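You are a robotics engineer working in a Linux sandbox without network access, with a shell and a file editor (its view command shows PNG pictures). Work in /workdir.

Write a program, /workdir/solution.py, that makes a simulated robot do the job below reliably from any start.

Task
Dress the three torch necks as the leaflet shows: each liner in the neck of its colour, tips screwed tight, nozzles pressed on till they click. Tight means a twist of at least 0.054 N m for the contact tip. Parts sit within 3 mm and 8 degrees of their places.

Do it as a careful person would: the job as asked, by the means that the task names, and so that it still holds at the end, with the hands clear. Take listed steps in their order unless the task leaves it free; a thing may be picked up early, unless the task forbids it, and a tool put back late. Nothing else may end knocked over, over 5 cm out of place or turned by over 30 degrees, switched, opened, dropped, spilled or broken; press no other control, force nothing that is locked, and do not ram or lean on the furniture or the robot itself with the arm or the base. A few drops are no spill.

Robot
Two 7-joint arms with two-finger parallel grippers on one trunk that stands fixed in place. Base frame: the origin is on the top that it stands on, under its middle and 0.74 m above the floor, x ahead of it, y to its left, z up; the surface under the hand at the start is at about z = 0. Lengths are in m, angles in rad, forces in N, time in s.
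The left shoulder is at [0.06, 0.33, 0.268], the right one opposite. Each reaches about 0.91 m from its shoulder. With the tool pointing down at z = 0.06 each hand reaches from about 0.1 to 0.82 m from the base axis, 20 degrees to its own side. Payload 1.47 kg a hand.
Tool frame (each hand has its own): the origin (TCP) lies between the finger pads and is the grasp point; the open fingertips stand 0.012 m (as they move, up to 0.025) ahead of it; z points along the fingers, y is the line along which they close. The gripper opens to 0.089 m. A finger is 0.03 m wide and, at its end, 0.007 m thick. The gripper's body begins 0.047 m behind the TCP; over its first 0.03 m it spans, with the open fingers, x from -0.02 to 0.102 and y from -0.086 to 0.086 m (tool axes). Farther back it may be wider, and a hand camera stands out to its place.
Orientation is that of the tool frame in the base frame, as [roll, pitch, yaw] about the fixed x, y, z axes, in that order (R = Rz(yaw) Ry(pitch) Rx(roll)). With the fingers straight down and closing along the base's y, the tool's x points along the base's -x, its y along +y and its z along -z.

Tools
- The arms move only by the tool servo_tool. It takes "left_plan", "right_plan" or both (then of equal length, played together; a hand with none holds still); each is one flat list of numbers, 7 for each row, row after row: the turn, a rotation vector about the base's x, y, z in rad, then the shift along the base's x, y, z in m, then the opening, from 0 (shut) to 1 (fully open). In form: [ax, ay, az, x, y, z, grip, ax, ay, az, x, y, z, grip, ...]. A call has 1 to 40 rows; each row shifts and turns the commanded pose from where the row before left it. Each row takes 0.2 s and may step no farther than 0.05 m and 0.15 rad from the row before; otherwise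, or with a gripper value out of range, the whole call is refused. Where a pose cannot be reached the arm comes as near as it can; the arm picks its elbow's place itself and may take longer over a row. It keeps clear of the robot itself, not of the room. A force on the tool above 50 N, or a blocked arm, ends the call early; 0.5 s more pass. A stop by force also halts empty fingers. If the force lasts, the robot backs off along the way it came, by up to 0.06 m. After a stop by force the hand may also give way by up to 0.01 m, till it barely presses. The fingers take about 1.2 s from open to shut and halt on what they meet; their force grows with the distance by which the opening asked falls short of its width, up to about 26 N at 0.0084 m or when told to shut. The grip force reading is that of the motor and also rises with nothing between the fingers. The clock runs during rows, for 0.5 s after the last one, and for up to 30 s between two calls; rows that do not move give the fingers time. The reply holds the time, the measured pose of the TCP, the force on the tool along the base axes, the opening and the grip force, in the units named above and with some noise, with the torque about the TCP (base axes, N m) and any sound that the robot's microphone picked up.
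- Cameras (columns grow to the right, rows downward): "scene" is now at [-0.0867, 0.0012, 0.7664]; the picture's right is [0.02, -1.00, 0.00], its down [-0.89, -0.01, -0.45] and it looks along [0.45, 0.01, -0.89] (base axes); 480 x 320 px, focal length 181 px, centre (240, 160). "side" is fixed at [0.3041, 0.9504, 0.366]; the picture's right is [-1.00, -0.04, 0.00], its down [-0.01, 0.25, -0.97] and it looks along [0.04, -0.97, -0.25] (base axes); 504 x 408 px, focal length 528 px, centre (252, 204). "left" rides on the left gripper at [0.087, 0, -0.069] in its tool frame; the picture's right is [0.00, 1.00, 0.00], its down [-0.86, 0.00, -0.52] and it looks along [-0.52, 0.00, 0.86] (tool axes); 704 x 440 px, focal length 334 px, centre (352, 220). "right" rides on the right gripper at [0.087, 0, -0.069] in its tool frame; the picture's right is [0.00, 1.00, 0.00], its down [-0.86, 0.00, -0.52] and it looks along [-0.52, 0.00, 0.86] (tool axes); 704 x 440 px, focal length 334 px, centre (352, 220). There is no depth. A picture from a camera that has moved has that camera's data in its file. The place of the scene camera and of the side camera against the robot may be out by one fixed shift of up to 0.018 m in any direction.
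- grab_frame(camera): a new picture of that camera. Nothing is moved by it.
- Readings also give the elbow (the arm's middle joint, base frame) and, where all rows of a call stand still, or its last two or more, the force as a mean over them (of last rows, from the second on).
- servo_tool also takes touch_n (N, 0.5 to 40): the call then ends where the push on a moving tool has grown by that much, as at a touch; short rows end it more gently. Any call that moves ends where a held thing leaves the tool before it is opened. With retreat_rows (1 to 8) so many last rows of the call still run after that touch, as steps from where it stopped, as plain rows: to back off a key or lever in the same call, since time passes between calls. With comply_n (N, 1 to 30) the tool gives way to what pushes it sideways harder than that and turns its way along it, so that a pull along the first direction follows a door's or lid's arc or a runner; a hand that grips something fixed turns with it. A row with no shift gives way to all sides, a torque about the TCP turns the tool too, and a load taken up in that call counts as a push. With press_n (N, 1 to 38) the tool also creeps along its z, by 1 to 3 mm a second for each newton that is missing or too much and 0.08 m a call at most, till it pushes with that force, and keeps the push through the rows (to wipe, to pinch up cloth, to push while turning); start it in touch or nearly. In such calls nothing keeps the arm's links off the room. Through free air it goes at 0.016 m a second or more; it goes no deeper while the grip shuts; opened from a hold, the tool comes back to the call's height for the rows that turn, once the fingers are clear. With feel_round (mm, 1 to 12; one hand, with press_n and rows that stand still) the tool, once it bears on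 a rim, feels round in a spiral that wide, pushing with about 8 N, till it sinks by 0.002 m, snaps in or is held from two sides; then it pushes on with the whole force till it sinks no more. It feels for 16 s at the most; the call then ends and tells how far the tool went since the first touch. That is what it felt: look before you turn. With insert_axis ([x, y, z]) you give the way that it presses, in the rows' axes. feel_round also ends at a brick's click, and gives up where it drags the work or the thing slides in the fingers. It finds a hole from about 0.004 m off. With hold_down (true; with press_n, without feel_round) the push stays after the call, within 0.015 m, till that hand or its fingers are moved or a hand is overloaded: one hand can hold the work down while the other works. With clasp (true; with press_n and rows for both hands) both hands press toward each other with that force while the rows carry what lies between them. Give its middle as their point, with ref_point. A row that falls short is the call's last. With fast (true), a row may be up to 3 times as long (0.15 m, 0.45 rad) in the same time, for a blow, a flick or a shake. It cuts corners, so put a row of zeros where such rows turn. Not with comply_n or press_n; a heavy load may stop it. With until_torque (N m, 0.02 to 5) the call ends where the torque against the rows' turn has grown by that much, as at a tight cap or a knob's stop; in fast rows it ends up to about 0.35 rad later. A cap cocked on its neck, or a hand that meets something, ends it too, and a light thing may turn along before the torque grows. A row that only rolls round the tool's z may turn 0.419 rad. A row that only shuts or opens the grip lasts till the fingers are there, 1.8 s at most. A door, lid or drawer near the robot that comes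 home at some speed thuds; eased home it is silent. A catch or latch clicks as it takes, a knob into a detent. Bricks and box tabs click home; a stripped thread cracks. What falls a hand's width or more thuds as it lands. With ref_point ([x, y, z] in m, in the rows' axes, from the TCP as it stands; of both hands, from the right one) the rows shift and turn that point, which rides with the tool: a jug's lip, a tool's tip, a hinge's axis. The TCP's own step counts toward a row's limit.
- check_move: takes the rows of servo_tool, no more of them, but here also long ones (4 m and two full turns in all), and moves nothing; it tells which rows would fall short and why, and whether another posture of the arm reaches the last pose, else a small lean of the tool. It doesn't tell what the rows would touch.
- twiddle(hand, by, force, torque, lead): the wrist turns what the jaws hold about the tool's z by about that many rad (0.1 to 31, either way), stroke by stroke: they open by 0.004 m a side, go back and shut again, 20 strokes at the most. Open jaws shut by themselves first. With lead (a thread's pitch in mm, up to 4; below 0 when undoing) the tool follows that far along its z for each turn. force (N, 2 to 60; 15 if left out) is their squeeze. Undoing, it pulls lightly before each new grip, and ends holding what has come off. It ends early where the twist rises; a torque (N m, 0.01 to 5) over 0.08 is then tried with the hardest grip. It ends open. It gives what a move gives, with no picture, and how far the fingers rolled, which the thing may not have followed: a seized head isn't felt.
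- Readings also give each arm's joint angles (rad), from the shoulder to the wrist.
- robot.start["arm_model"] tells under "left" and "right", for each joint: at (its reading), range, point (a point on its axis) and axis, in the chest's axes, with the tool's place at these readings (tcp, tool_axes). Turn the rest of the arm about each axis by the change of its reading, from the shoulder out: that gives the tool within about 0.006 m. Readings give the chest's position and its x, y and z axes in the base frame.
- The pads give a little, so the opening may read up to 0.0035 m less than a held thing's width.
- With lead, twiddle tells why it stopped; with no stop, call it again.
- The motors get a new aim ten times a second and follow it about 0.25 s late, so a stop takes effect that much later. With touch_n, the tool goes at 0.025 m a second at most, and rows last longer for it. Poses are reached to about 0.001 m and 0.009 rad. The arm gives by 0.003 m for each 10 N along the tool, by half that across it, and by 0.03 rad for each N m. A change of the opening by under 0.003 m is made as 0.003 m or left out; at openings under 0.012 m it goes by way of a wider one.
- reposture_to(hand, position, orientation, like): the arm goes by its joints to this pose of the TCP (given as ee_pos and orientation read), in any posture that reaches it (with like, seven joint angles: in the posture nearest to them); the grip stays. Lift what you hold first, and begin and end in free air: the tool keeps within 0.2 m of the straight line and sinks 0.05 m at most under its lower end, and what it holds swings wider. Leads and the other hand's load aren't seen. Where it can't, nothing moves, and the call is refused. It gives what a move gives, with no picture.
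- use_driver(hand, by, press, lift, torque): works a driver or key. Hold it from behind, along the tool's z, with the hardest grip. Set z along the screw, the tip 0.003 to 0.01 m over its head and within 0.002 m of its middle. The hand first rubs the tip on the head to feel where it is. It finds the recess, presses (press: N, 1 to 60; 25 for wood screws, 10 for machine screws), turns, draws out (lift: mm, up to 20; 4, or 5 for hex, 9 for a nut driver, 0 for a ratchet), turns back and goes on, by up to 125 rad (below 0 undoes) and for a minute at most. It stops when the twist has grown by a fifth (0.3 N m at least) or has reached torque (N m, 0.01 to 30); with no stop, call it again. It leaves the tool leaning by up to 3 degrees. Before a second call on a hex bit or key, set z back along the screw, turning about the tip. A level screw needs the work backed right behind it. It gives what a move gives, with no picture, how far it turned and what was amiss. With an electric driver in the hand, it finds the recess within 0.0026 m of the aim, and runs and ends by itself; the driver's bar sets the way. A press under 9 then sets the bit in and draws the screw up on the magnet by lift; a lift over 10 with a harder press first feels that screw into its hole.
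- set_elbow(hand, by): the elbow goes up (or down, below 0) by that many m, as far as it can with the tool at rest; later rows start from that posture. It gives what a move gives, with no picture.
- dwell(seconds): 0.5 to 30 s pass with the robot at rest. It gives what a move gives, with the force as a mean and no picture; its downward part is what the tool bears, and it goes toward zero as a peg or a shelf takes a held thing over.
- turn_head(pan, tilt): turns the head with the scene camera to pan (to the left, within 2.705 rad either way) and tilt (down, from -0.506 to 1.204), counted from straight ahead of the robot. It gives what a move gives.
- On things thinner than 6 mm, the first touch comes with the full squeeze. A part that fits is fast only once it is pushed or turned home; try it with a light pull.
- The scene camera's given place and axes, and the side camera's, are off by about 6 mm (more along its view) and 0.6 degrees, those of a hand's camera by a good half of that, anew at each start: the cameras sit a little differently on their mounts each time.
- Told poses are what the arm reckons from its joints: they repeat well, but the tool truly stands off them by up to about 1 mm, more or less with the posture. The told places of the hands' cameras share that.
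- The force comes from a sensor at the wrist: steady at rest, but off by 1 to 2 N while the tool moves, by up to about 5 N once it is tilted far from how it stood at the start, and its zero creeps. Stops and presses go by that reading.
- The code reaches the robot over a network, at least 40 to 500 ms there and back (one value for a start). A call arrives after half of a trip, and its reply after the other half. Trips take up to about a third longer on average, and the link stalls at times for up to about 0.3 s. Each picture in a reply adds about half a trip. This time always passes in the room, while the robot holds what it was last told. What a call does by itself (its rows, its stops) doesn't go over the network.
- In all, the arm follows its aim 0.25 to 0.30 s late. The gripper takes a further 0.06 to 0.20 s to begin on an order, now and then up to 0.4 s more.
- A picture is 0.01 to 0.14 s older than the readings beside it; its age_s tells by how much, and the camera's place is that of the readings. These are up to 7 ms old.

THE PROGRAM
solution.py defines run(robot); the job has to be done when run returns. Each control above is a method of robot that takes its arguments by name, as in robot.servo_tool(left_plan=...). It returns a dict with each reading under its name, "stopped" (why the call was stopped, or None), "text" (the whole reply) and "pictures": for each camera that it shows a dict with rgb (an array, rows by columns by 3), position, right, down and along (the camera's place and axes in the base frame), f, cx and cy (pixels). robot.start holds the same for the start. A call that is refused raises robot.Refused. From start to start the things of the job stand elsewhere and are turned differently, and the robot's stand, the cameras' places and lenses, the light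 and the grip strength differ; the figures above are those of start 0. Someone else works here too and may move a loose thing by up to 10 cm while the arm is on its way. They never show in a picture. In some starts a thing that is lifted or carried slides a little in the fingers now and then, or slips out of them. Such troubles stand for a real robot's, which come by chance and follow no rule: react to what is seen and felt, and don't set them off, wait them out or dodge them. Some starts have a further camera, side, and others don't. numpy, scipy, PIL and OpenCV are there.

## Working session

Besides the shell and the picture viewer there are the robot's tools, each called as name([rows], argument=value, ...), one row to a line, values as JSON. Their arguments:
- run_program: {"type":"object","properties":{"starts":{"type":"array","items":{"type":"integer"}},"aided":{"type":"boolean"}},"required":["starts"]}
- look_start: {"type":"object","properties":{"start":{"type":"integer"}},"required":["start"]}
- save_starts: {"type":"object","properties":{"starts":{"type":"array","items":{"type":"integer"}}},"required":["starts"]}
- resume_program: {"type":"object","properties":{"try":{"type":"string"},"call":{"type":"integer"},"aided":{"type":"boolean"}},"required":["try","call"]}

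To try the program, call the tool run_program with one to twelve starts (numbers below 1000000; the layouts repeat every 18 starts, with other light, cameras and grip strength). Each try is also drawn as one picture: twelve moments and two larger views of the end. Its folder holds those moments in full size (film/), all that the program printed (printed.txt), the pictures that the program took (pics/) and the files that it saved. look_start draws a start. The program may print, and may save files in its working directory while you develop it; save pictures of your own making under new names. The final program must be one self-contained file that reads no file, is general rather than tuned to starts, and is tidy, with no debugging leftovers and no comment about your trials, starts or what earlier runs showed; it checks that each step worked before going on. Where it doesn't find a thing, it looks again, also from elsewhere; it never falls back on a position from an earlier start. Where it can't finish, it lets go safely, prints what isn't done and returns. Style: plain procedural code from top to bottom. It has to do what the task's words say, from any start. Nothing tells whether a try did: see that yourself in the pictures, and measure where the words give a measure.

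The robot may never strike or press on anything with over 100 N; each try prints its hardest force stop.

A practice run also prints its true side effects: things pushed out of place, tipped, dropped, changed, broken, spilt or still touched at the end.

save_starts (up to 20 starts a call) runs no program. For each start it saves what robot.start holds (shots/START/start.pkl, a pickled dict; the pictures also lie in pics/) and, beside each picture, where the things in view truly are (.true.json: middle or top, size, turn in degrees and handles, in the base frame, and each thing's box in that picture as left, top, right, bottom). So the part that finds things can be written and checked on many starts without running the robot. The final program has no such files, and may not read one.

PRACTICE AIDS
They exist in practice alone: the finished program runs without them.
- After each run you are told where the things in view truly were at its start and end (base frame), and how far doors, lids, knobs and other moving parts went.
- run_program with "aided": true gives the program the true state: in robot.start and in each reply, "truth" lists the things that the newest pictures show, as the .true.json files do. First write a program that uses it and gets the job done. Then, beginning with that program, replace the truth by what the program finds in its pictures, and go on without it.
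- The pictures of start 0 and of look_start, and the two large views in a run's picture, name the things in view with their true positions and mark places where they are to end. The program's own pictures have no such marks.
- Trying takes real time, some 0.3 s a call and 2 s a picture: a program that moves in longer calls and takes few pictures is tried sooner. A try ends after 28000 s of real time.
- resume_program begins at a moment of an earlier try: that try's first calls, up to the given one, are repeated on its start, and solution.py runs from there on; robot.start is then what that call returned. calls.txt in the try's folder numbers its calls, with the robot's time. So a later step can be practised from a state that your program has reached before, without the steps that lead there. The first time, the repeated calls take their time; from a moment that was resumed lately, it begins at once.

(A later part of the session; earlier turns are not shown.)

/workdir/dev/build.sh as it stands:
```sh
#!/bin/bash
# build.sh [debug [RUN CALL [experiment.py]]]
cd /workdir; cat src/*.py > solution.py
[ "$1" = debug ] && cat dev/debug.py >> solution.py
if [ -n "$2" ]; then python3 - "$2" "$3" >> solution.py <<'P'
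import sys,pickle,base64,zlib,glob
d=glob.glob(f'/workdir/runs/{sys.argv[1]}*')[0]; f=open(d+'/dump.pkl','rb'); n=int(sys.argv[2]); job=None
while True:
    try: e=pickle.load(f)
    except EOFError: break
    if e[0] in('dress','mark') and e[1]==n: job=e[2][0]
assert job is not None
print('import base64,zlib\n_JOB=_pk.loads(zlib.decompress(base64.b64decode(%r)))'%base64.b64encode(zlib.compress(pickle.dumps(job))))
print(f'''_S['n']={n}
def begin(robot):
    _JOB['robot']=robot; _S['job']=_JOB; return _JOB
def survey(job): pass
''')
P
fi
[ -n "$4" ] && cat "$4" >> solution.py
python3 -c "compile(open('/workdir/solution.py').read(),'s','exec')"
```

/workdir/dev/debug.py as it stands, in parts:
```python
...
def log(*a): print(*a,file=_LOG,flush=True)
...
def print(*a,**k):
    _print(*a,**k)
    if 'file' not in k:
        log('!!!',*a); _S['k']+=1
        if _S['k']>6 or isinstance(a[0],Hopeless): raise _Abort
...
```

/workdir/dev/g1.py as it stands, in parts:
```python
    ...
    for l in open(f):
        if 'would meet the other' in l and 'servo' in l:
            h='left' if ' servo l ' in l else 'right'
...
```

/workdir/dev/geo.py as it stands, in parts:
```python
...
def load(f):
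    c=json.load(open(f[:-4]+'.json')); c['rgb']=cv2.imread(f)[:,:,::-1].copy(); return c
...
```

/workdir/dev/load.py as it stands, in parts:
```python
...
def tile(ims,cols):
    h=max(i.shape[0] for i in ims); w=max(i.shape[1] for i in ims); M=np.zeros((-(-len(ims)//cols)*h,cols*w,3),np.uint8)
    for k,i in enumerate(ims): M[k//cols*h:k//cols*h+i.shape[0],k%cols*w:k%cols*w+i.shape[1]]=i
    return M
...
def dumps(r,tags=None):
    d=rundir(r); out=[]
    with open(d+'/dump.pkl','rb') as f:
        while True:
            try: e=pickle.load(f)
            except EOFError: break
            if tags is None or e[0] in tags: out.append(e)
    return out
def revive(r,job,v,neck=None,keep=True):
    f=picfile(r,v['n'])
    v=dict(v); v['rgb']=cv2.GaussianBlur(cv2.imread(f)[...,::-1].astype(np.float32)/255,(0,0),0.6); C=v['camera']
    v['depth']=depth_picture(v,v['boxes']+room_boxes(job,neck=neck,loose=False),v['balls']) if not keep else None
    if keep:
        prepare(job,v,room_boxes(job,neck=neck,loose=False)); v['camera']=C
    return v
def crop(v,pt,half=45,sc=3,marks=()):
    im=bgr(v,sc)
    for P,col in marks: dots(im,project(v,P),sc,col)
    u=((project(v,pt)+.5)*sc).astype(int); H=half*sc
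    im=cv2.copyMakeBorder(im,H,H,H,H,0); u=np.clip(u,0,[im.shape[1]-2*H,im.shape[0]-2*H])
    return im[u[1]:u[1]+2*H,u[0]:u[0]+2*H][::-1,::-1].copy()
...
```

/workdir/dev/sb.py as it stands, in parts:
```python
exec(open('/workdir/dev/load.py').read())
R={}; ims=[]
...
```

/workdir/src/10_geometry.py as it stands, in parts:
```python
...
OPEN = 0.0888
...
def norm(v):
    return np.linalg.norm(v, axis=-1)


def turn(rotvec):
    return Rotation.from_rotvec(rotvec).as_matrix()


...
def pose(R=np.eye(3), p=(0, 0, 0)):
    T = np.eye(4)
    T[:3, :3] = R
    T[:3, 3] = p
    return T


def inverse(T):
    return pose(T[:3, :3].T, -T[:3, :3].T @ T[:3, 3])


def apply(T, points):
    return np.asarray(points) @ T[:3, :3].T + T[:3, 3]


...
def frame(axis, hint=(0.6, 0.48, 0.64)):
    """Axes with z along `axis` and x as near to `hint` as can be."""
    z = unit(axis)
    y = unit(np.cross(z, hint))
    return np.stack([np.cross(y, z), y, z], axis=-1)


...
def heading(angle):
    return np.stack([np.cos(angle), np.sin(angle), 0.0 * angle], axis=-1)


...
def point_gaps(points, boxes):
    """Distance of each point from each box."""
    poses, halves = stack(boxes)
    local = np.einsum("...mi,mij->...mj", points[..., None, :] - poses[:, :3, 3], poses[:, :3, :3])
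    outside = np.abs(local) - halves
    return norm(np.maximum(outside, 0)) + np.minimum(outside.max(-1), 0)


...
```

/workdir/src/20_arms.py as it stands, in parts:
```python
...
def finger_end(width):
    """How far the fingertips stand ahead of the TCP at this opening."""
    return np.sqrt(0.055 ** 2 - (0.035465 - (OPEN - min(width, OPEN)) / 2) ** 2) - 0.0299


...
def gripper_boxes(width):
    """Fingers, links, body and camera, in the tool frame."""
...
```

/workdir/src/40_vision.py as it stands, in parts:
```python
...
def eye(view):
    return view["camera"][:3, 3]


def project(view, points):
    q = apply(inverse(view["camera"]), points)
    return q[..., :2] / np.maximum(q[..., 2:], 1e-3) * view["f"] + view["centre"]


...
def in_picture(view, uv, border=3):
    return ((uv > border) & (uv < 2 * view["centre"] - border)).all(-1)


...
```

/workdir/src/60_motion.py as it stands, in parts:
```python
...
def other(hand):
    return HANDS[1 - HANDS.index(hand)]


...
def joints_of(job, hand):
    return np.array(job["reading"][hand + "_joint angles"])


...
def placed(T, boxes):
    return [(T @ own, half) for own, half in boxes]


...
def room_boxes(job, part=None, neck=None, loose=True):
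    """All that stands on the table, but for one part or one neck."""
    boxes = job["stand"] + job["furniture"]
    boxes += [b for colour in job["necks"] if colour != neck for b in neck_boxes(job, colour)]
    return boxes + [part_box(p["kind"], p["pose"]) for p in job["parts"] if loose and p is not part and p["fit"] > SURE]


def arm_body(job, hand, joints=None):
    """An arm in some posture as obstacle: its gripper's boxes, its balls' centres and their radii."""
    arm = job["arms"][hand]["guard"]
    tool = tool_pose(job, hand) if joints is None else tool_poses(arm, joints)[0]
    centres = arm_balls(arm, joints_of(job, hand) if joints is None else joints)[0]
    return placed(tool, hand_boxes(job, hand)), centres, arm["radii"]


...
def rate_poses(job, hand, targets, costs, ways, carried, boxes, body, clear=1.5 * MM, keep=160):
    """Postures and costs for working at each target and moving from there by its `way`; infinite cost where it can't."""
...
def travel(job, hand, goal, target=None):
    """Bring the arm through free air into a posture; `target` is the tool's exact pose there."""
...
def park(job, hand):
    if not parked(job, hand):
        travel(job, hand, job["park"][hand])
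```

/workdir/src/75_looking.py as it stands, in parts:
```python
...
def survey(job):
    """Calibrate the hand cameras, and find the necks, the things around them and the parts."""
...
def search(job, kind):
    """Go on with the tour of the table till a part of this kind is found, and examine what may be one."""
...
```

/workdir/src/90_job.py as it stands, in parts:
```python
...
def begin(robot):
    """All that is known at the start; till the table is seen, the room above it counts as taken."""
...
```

```bash
cd /workdir; cat > dev/t.py <<'E'
exec(open('/workdir/dev/load.py').read())
O=pickle.load(open('runs/020_start4/guard.pkl','rb'))
L=[l for l in open('runs/020_start4/log.txt') if l.startswith('@@') and ' row ' in l]
for (hand,base,B,P,w,k,q),l in zip(O,L):
    if k<3 or k>40 or w==0: continue
    axis=B+np.outer(np.arange(0,0.3,0.004),Z)
    g=point_gaps(axis,placed(P,gripper_boxes(OPEN))); i,j=np.unravel_index(g.argmin(),g.shape)
    loc=apply(inverse(P),axis[i])
    print(' '.join(l.split()[1:8]).replace('right','R').replace('left','L'),'| open %.1f z %d box %d'%(g.min()*1e3,4*i,j),(loc*1e3).round(0),l.split('meet the')[-1][:10])
E
OMP_NUM_THREADS=1 python3 dev/t.py
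```

```text
R R 0.3 0.4 0 0.04 0.008 | open 65.4 z 124 box 11 [-119.    0.  -52.]  robot's b
R R 0.3 0.4 0 0.04 0.05 | open 65.4 z 168 box 11 [-120.    0.  -54.]  robot's b
R R 0.3 0.8 0 0.04 0.008 | open 76.5 z 28 box 0 [-60.   0.  57.]  robot's b
R R 0.3 0.8 0 0.04 0.05 | open 82.8 z 68 box 0 [-63.   0.  63.]  robot's b
R R 0.3 1.05 0 0.04 0.05 | open 82.7 z 68 box 0 [-49.   0.  74.]  robot's b
R R 0.3 0.4 1.57 0.04 0.008 | open 77.7 z 112 box 6 [ -0. 158. -22.]  robot's b
R R 0.3 0.4 1.57 0.04 0.05 | open 77.7 z 156 box 6 [ -0. 159. -24.]  robot's b
R R 0.3 0.4 0.7 0.04 0.008 | open 83.1 z 36 box 0 [-89.  75.  43.]  robot's b
R R 0.3 0.4 0.7 0.04 0.05 | open 83.1 z 80 box 0 [-90.  76.  41.]  robot's b
R R 1.2 0.4 0 0.04 0.008 | open 55.4 z 124 box 11 [-110.    0.  -56.]  robot's b
R R 1.2 0.4 0 0.04 0.05 | open 62.9 z 168 box 11 [-117.   -0.  -55.]  robot's b
R R 1.2 0.8 0 0.04 0.008 | open 72.5 z 28 box 2 [-56.  -0.  53.]  robot's b
R R 1.2 0.8 0 0.04 0.05 | open 78.6 z 68 box 2 [-60.  -0.  60.]  robot's b
R R 1.2 1.05 0 0.04 0.05 | open 78.6 z 68 box 0 [-47.   0.  69.]  robot's b
R R 1.2 0.4 1.57 0.04 0.008 | open 67.7 z 112 box 6 [ -0. 149. -26.]  robot's b
R R 1.2 0.4 1.57 0.04 0.05 | open 65.2 z 156 box 6 [ -0. 147. -29.]  robot's b
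R R 1.2 0.4 0.7 0.04 0.008 | open 76.1 z 36 box 0 [-84.  71.  40.]  robot's b
R R 1.2 0.4 0.7 0.04 0.05 | open 76.1 z 80 box 0 [-85.  71.  38.]  robot's b
L R 0.6 0.4 0 0.04 0.008 | open 62.9 z 124 box 11 [-117.   -0.  -53.]  robot's b
L R 0.6 0.4 0 0.04 0.05 | open 65.4 z 168 box 11 [-120.   -0.  -54.]  robot's b
L R 0.6 0.8 0 0.04 0.008 | open 78.6 z 28 box 2 [-61.   0.  58.]  robot's b
L R 0.6 0.8 0 0.04 0.05 | open 82.8 z 68 box 2 [-63.   0.  63.]  robot's b
L R 0.6 1.05 0 0.04 0.05 | open 82.7 z 68 box 2 [-49.  -0.  74.]  robot's b
L R 0.6 0.4 1.57 0.04 0.008 | open 75.2 z 112 box 6 [ -0. 156. -23.]  robot's b
L R 0.6 0.4 1.57 0.04 0.05 | open 75.2 z 156 box 6 [ -0. 156. -25.]  robot's b
L R 0.6 0.4 0.7 0.04 0.008 | open 80.7 z 36 box 0 [-88.  74.  42.]  robot's b
L R 0.6 0.4 0.7 0.04 0.05 | open 80.7 z 80 box 0 [-88.  74.  40.]  robot's b
L R 1.4 0 0 0.04 0.008 | open 58.5 z 112 box 11 [-117.    0.  -80.]  robot's b
L R 1.4 0 0 0.04 0.05 | open 76.0 z 152 box 11 [-135.    0.  -78.]  other arm
L R 1.4 0.4 0 0.04 0.008 | open 57.9 z 124 box 11 [-112.    0.  -55.]  robot's b
L R 1.4 0.4 0 0.04 0.05 | open 57.9 z 168 box 11 [-113.    0.  -56.]  robot's b
L R 1.4 0.8 0 0.04 0.008 | open 72.5 z 28 box 0 [-56.   0.  53.]  robot's b
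L R 1.4 0.8 0 0.04 0.05 | open 76.6 z 68 box 0 [-58.   0.  58.]  robot's b
L R 1.4 1.05 0 0.04 0.05 | open 76.5 z 68 box 2 [-45.  -0.  67.]  robot's b
L R 1.4 0.4 1.57 0.04 0.008 | open 65.2 z 112 box 6 [ -0. 146. -27.]  robot's b
L R 1.4 0.4 1.57 0.04 0.05 | open 62.7 z 156 box 6 [ -0. 145. -30.]  robot's b
L R 1.4 0.4 0.7 0.04 0.008 | open 73.8 z 36 box 0 [-82.  69.  39.]  robot's b
L R 1.4 0.4 0.7 0.04 0.05 | open 73.8 z 80 box 0 [-83.  70.  37.]  robot's b
L L -0.8 0.4 0 0.04 0.008 | open 60.4 z 124 box 11 [-114.    0.  -54.]  robot's b
L L -0.8 0.4 0 0.04 0.05 | open 62.9 z 168 box 11 [-117.    0.  -55.]  robot's b
L L -0.8 0.8 0 0.04 0.008 | open 74.5 z 28 box 2 [-58.   0.  55.]  robot's b
L L -0.8 0.8 0 0.04 0.05 | open 80.7 z 68 box 0 [-62.   0.  62.]  robot's b
L L -0.8 1.05 0 0.04 0.05 | open 80.7 z 68 box 2 [-48.  -0.  71.]  robot's b
L L -0.8 0.4 1.57 0.04 0.008 | open 72.7 z 112 box 6 [ -0. 153. -24.]  robot's b
L L -0.8 0.4 1.57 0.04 0.05 | open 72.7 z 156 box 6 [ -0. 154. -26.]  robot's b
L L -0.8 0.4 0.7 0.04 0.008 | open 69.2 z 36 box 0 [-79.  66.  37.]  robot's b
L L -0.8 0.4 0.7 0.04 0.05 | open 69.2 z 80 box 0 [-79.  67.  35.]  robot's b
R mast 0.0 0 0 0.04 0.008 | open 11.0 z 112 box 11 [-70.   0. -80.]  robot's b
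R mast 0.0 0.4 1.57 0.04 0.008 | open 47.7 z 112 box 6 [ -0. 130. -34.]  robot's b
R mast 0.0 0.4 1.57 0.04 0.05 | open 27.7 z 156 box 6 [ -0. 113. -43.]  robot's b
R mast 0.0 0.4 0.7 0.04 0.008 | open 51.7 z 36 box 0 [-65.  54.  29.]  robot's b
R mast -0.9 0 0 0.04 0.008 | open 13.5 z 112 box 11 [-72.   0. -80.]  robot's b
R mast -0.9 0 0 0.04 0.05 | open 6.0 z 152 box 11 [-65.  -0. -78.]  robot's b
R mast -0.9 0.4 1.57 0.04 0.008 | open 47.7 z 112 box 6 [ -0. 130. -34.]  robot's b
R mast -0.9 0.4 1.57 0.04 0.05 | open 30.2 z 156 box 6 [ -0. 115. -43.]  robot's b
R mast -0.9 0.4 0.7 0.04 0.008 | open 53.8 z 36 box 0 [-66.  56.  30.]  robot's b
```

```bash
cd /workdir; cat > dev/t.py <<'E'
exec(open('/workdir/dev/load.py').read())
ims=[]
for r,base in (('019_start27','left'),('019_start47','right')):
    D=dumps(r,('update',)); C=[]
    for tag,n,(job,v),tr in D:
        B=job['arms'][base]['points'][0]*[1,1,0]; e=v['tool']@job['mounts'][v['hand']]
        uv=project(v,B+.03*Z); d=norm(eye(v)-B)
        if in_picture(v,uv,110) and d<.42 and apply(inverse(v['camera']),B)[2]>0: C.append((d,job,v,B))
    C.sort(key=lambda c:c[0]); print(r,[(round(c[0],2),c[2]['n']) for c in C])
    for d,job,v,B in C[:1]+C[-1:]:
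        v=revive(r,job,v); a=heading(np.arange(0,6.28,.05))
        ims.append(crop(v,B+.04*Z,150,2,[(B+.063*a,(0,0,255)),(B+.063*a+.01*Z,(0,255,0)),(B+.046*a+.012*Z,(255,0,0)),(B+.046*a+.1*Z,(255,0,0))]))
cv2.imwrite('v/a.png',tile(ims,2))
E
OMP_NUM_THREADS=1 python3 dev/t.py
```

```text
019_start27 [(np.float64(0.29), 649), (np.float64(0.29), 609), (np.float64(0.3), 582), (np.float64(0.31), 679), (np.float64(0.37), 616), (np.float64(0.39), 590), (np.float64(0.41), 652), (np.float64(0.41), 677)]
019_start47 [(np.float64(0.26), 689), (np.float64(0.26), 698), (np.float64(0.26), 717)]
```

View /workdir/v/a.png

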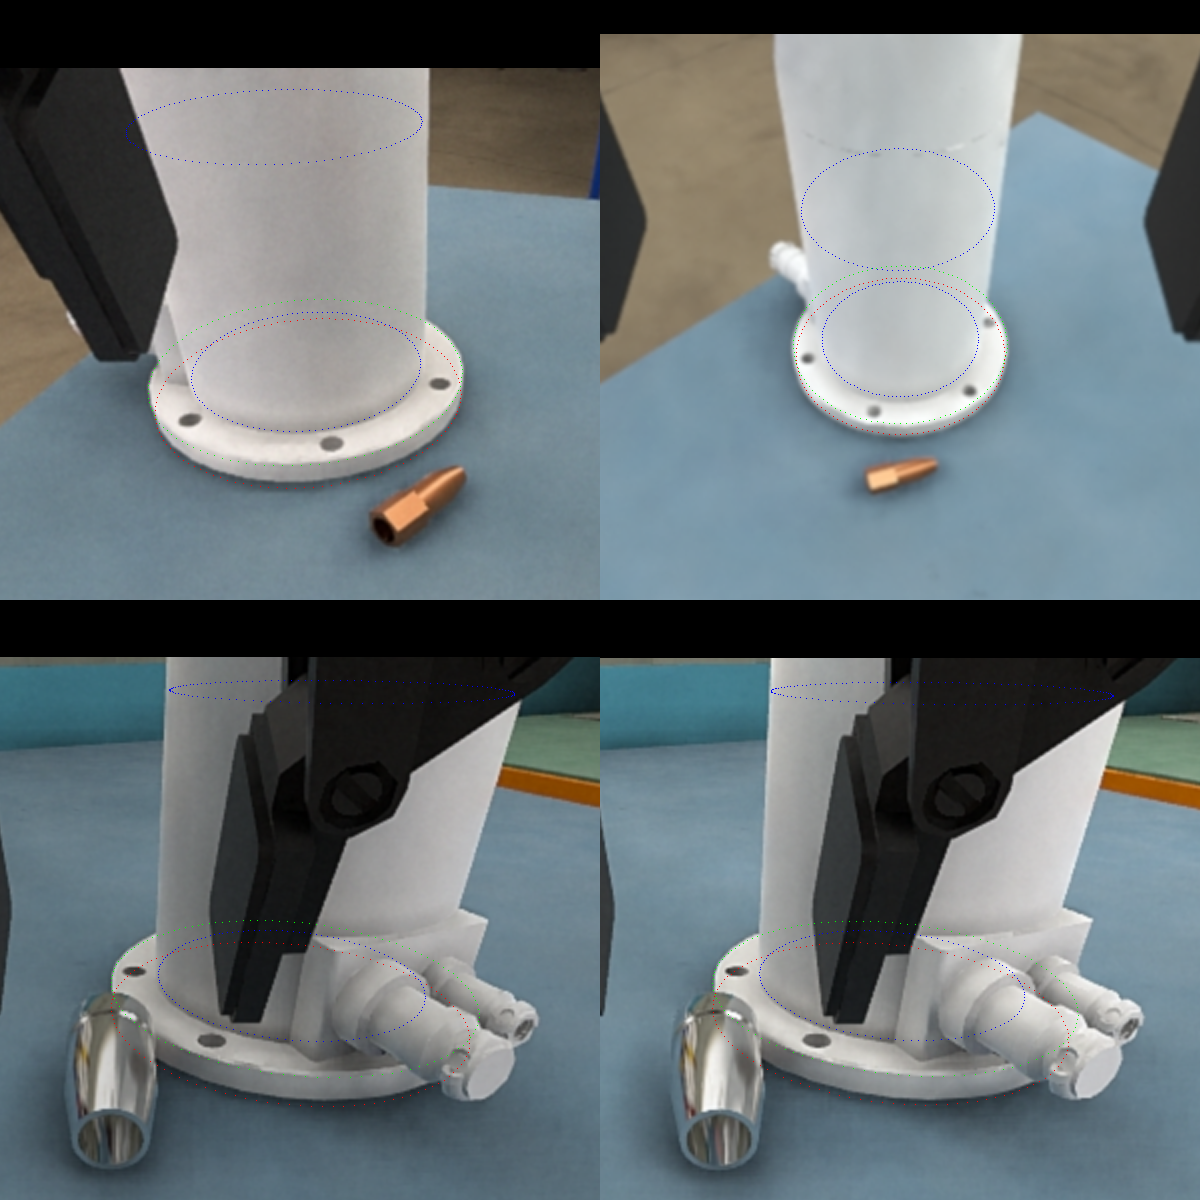

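```bash
cd /workdir; cat > dev/x5.py <<'E'

# ---- map the guard round the arms' bases
import re as _re
def _run(robot):
    job=begin(robot); survey(job); out=[]; R_=np.random.default_rng()
    for hand,base in (('right','right'),('left','right'),('left','left'),('right','left')):
        B=job['arms'][base]['points'][0]*[1,1,0]
        park(job,other(hand)); done=0
        for _ in range(150):
            b=-np.sign(B[1])*R_.uniform(-1.3,2.5); u=heading(b); tilt=R_.uniform(0.1,1.05)
            z=-np.cos(tilt)*Z-np.sin(tilt)*heading(b+R_.uniform(-1.2,1.2)); R=frame(z,u+Z*0.01)@turn(R_.uniform(0,6.3)*Z)
            T=pose(R,B+0.165*u+0.09*Z)[None]
            try:
                q,c=rate_poses(job,hand,T,[0.],np.zeros(3),gripper_boxes(OPEN),room_boxes(job),arm_body(job,other(hand)),clear=.01)
                if not np.isfinite(c[0]) or c[0]>4: continue
                travel(job,hand,q[0],T[0])
            except Trouble as e: log('@@',e); continue
            for h in (0.008,0.03):
                p0=B+0.16*u+h*Z-z*finger_end(0.04)
                rows=[0,0,0,*map(float,p0-T[0,:3,3]),.45]+[0,0,0,*map(float,-0.0027*u),.45]*39
                t=robot._r.check_move(**{hand+'_plan':rows})['text']
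                m=_re.search(r'fall short: rows? (\d+)',t); k=int(m.group(1)) if m else 41
                P=pose(R,p0-0.0027*u*(k-2))
                out.append((hand,base,B,P,b,k,q[0],(_re.findall(r'row \d+: ([^;]*)',t) or [''])[0],joints_of(job,other(hand))))
            done+=1
            if done==8: break
    _pk.dump(out,open('guard.pkl','wb'))
E
dev/build.sh debug "" "" dev/x5.py
```

```text
(no output)
```

run_program(starts=[8,9,16], aided=true)

```text
start 8: the program ran to its end; ended at 352 s after 196 calls; force stops 0; side effects: none; picture: runs/021_start8/film.png
truly, at the start (base frame, m): blue wire liner middle [0.405, 0.2, 0.029], turned -90.0 degrees; insulator ring middle [0.449, 0.082, 0.006], turned 118.0 degrees; gas diffuser middle [0.262, -0.127, 0.007], turned -179.0 degrees; red wire liner middle [0.405, 0.15, 0.029], turned -90.0 degrees; insulator ring middle [0.223, -0.09, 0.006], turned 11.0 degrees; gas diffuser middle [0.26, 0.289, 0.007], turned -36.0 degrees; yellow wire liner middle [0.405, 0.25, 0.029], turned -90.0 degrees; insulator ring middle [0.323, 0.258, 0.006], turned -80.0 degrees; gas diffuser middle [0.553, 0.333, 0.007], turned -10.0 degrees; contact tip middle [0.341, -0.236, 0.006], turned 55.0 degrees; plated nozzle middle [0.458, -0.089, 0.013], turned 84.0 degrees; contact tip middle [0.297, -0.41, 0.006], turned -28.0 degrees; plated nozzle middle [0.43, -0.311, 0.013], turned 85.0 degrees; contact tip middle [0.265, -0.022, 0.006], turned 178.0 degrees; plated nozzle middle [0.172, -0.287, 0.013], turned -32.0 degrees; leaflet middle [0.621, -0.052, 0.133], turned -82.0 degrees
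truly, at the end (base frame, m): blue wire liner middle [0.405, 0.2, 0.029], turned -90.0 degrees; insulator ring middle [0.449, 0.082, 0.006], turned 118.0 degrees; gas diffuser middle [0.262, -0.127, 0.007], turned -179.0 degrees; insulator ring middle [0.223, -0.09, 0.006], turned 11.0 degrees; gas diffuser middle [0.26, 0.289, 0.007], turned -36.0 degrees; yellow wire liner middle [0.405, 0.25, 0.029], turned -90.0 degrees; insulator ring middle [0.323, 0.258, 0.006], turned -80.0 degrees; gas diffuser middle [0.553, 0.333, 0.007], turned -10.0 degrees; contact tip middle [0.341, -0.236, 0.006], turned 55.0 degrees; plated nozzle middle [0.458, -0.089, 0.013], turned 84.0 degrees; contact tip middle [0.297, -0.41, 0.006], turned -28.0 degrees; plated nozzle middle [0.43, -0.311, 0.013], turned 85.0 degrees; contact tip middle [0.265, -0.022, 0.006], turned 178.0 degrees; plated nozzle middle [0.172, -0.287, 0.013], turned -32.0 degrees

start 9: the program ran to its end; ended at 278 s after 197 calls; force stops 0; side effects: none; picture: runs/021_start9/film.png
truly, at the start (base frame, m): blue wire liner middle [0.405, 0.2, 0.029], turned -90.0 degrees; insulator ring middle [0.459, 0.074, 0.006], turned -49.0 degrees; gas diffuser middle [0.433, 0.006, 0.007], turned -79.0 degrees; red wire liner middle [0.405, 0.15, 0.029], turned -90.0 degrees; insulator ring middle [0.496, 0.314, 0.006], turned -64.0 degrees; gas diffuser middle [0.342, 0.24, 0.007], turned 115.0 degrees; yellow wire liner middle [0.405, 0.25, 0.029], turned -90.0 degrees; insulator ring middle [0.303, 0.379, 0.006], turned -98.0 degrees; gas diffuser middle [0.339, 0.133, 0.007], turned -133.0 degrees; contact tip middle [0.193, -0.337, 0.006], turned 70.0 degrees; plated nozzle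 middle [0.381, -0.496, 0.013], turned -165.0 degrees; contact tip middle [0.434, -0.24, 0.006], turned -28.0 degrees; plated nozzle middle [0.224, -0.012, 0.013], turned 87.0 degrees; contact tip middle [0.273, -0.032, 0.006], turned -20.0 degrees; plated nozzle middle [0.305, -0.316, 0.013], turned -34.0 degrees; leaflet middle [0.626, -0.074, 0.133], turned -90.0 degrees
truly, at the end (base frame, m): blue wire liner middle [0.405, 0.2, 0.029], turned -90.0 degrees; insulator ring middle [0.459, 0.074, 0.006], turned -49.0 degrees; gas diffuser middle [0.433, 0.006, 0.007], turned -79.0 degrees; insulator ring middle [0.496, 0.314, 0.006], turned -64.0 degrees; gas diffuser middle [0.342, 0.24, 0.007], turned 115.0 degrees; yellow wire liner middle [0.405, 0.25, 0.029], turned -90.0 degrees; insulator ring middle [0.303, 0.379, 0.006], turned -98.0 degrees; gas diffuser middle [0.339, 0.133, 0.007], turned -133.0 degrees; contact tip middle [0.193, -0.337, 0.006], turned 70.0 degrees; plated nozzle middle [0.381, -0.496, 0.013], turned -165.0 degrees; contact tip middle [0.434, -0.24, 0.006], turned -28.0 degrees; plated nozzle middle [0.224, -0.012, 0.013], turned 87.0 degrees; contact tip middle [0.273, -0.032, 0.006], turned -20.0 degrees; plated nozzle middle [0.305, -0.316, 0.013], turned -34.0 degrees

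start 16: the program ran to its end; ended at 389 s after 248 calls; force stops 0; side effects: none; picture: runs/021_start16/film.png
truly, at the start (base frame, m): blue wire liner middle [0.405, 0.3, 0.029], turned -90.0 degrees; insulator ring middle [0.448, 0.096, 0.006], turned -17.0 degrees; gas diffuser middle [0.451, -0.04, 0.007], turned 136.0 degrees; red wire liner middle [0.405, 0.25, 0.029], turned -90.0 degrees; insulator ring middle [0.21, 0.054, 0.006], turned 165.0 degrees; gas diffuser middle [0.395, 0.473, 0.007], turned -123.0 degrees; yellow wire liner middle [0.405, 0.35, 0.029], turned -90.0 degrees; insulator ring middle [0.348, 0.273, 0.006], turned -52.0 degrees; gas diffuser middle [0.129, 0.222, 0.007], turned -42.0 degrees; contact tip middle [0.283, -0.05, 0.006], turned 32.0 degrees; plated nozzle middle [0.192, -0.017, 0.013], turned -32.0 degrees; contact tip middle [0.42, -0.189, 0.006], turned 98.0 degrees; plated nozzle middle [0.18, -0.271, 0.013], turned -130.0 degrees; contact tip middle [0.412, -0.286, 0.006], turned -115.0 degrees; plated nozzle middle [0.324, -0.147, 0.013], turned -6.0 degrees; leaflet middle [0.633, 0.027, 0.133], turned -92.0 degrees
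truly, at the end (base frame, m): insulator ring middle [0.448, 0.096, 0.006], turned -17.0 degrees; gas diffuser middle [0.451, -0.04, 0.007], turned 136.0 degrees; red wire liner middle [0.405, 0.25, 0.029], turned -90.0 degrees; insulator ring middle [0.21, 0.054, 0.006], turned 165.0 degrees; gas diffuser middle [0.395, 0.473, 0.007], turned -123.0 degrees; yellow wire liner middle [0.405, 0.35, 0.029], turned -90.0 degrees; insulator ring middle [0.348, 0.273, 0.006], turned -52.0 degrees; gas diffuser middle [0.129, 0.222, 0.007], turned -42.0 degrees; contact tip middle [0.283, -0.05, 0.006], turned 32.0 degrees; plated nozzle middle [0.192, -0.017, 0.013], turned -32.0 degrees; contact tip middle [0.42, -0.189, 0.006], turned 98.0 degrees; plated nozzle middle [0.18, -0.271, 0.013], turned -130.0 degrees; contact tip middle [0.412, -0.286, 0.006], turned -115.0 degrees; plated nozzle middle [0.324, -0.147, 0.013], turned -6.0 degrees
```

```bash
cd /workdir; cat > dev/t.py <<'E'
exec(open('/workdir/dev/load.py').read())
from scipy.optimize import least_squares
from collections import Counter
O=[]
for f in glob.glob('runs/021*/guard.pkl'): O+=pickle.load(open(f,'rb'))
print(Counter((o[7][:40],min(o[5],3) if o[5]<41 else 41) for o in O))
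S=[(o[2],o[3],o[4]) for o in O if 'body' in o[7] and 2<o[5]<41]
O0=pickle.load(open('runs/020_start4/guard.pkl','rb')); L=[l for l in open('runs/020_start4/log.txt') if l.startswith('@@') and ' row ' in l]
S+=[(o[2],o[3],float(l.split()[3])) for o,l in zip(O0,L) if 'body' in l and 2<o[5]<41 and o[1]!='mast' and o[4]>0]
zs=np.arange(0,.25,.004)
def gap(B,P,c,z0=0,boxes=gripper_boxes(OPEN)):
    g=point_gaps(B+[c,0,0]+np.outer(zs[zs>=z0],Z),placed(P,boxes)); i,j=np.unravel_index(g.argmin(),g.shape); return g.min(),zs[zs>=z0][i],j
for c in (0,.008,.0155):
    G=np.array([gap(B,P,c) for B,P,b in S]); print(c,(np.percentile(G[:,0],[0,10,50,90,100])*1e3).round(1))
G=np.array([gap(B,P,0) for B,P,b in S]); b=np.array([s[2]*-np.sign(s[0][1]) for s in S])
for j in sorted(set(G[:,2])):
    m=G[:,2]==j; o=np.argsort(b[m]); print('box',int(j),' '.join('%.1f:%d'%(x,g*1e3) for x,g in zip(b[m][o],G[m,0][o])))
pickle.dump(S,open('/tmp/S.pkl','wb'))
E
OMP_NUM_THREADS=1 python3 dev/t.py
```

```text
Counter({('', 41): 91, ("the arm would meet the robot's body", 3): 90, ('the arm would meet the other arm', 3): 6, ('joint 4 at its end (1 is at the shoulder', 3): 2, ('joint 1, 4 at its end (1 is at the shoul', 3): 2, ('joint 2, 4 at its end (1 is at the shoul', 3): 1})
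0 [51.5 58.5 69.3 82.3 90.7]
0.008 [44.7 55.6 68.4 74.6 98.4]
0.0155 [ 38.7  50.6  64.9  69.6 105.7]
box 0 -1.0:64 -0.5:79 0.1:82 0.2:67 0.3:79 0.3:76 0.3:82 0.3:82 0.3:83 0.3:83 0.6:80 0.6:80 0.7:73 0.7:73 0.7:68 0.8:63 0.8:69 0.8:80 0.8:69 0.9:77 1.0:66 1.2:76 1.2:78 1.2:76 1.4:73 1.4:73 1.4:76 1.4:72 1.4:68 2.0:82 2.5:90
box 2 -1.1:52 -1.0:75 -0.7:64 -0.7:77 -0.6:82 -0.6:84 -0.5:76 -0.5:78 -0.2:81 -0.1:81 0.0:84 0.2:74 0.3:51 0.4:81 0.4:82 0.4:79 0.4:83 0.5:79 0.6:82 0.6:78 0.6:82 0.6:73 0.8:82 0.8:77 0.8:80 0.8:74 1.0:72 1.1:75 1.2:73 1.2:65 1.2:72 1.2:78 1.4:76 1.5:67 1.6:69
box 3 1.5:71
box 5 0.8:70 1.0:65 1.4:59 1.4:63 1.6:64 1.6:67 1.6:62 1.8:57
box 6 -1.0:55 -0.6:66 -0.5:69 -0.0:76 0.3:77 0.3:77 0.3:67 0.6:75 0.6:75 0.6:68 0.8:72 0.8:72 0.9:64 0.9:58 1.2:67 1.2:65 1.2:55 1.4:62 1.4:65 1.4:59 1.4:59 1.6:60 1.7:60 2.0:67 2.3:66 2.4:77
box 8 1.5:69 1.6:68
box 9 -1.0:61 -0.6:58 -0.4:62 0.2:55 0.3:59 0.5:80 0.7:61 0.7:53 0.9:60 1.1:53 1.3:58 1.8:65 1.9:76 2.0:58
box 11 0.3:65 0.3:65 0.5:62 0.5:77 0.6:62 0.6:65 0.8:62 0.8:60 1.0:58 1.2:57 1.2:62 1.2:55 1.4:58 1.4:57 1.4:57 1.8:62 1.9:70 1.9:65 2.3:64
```

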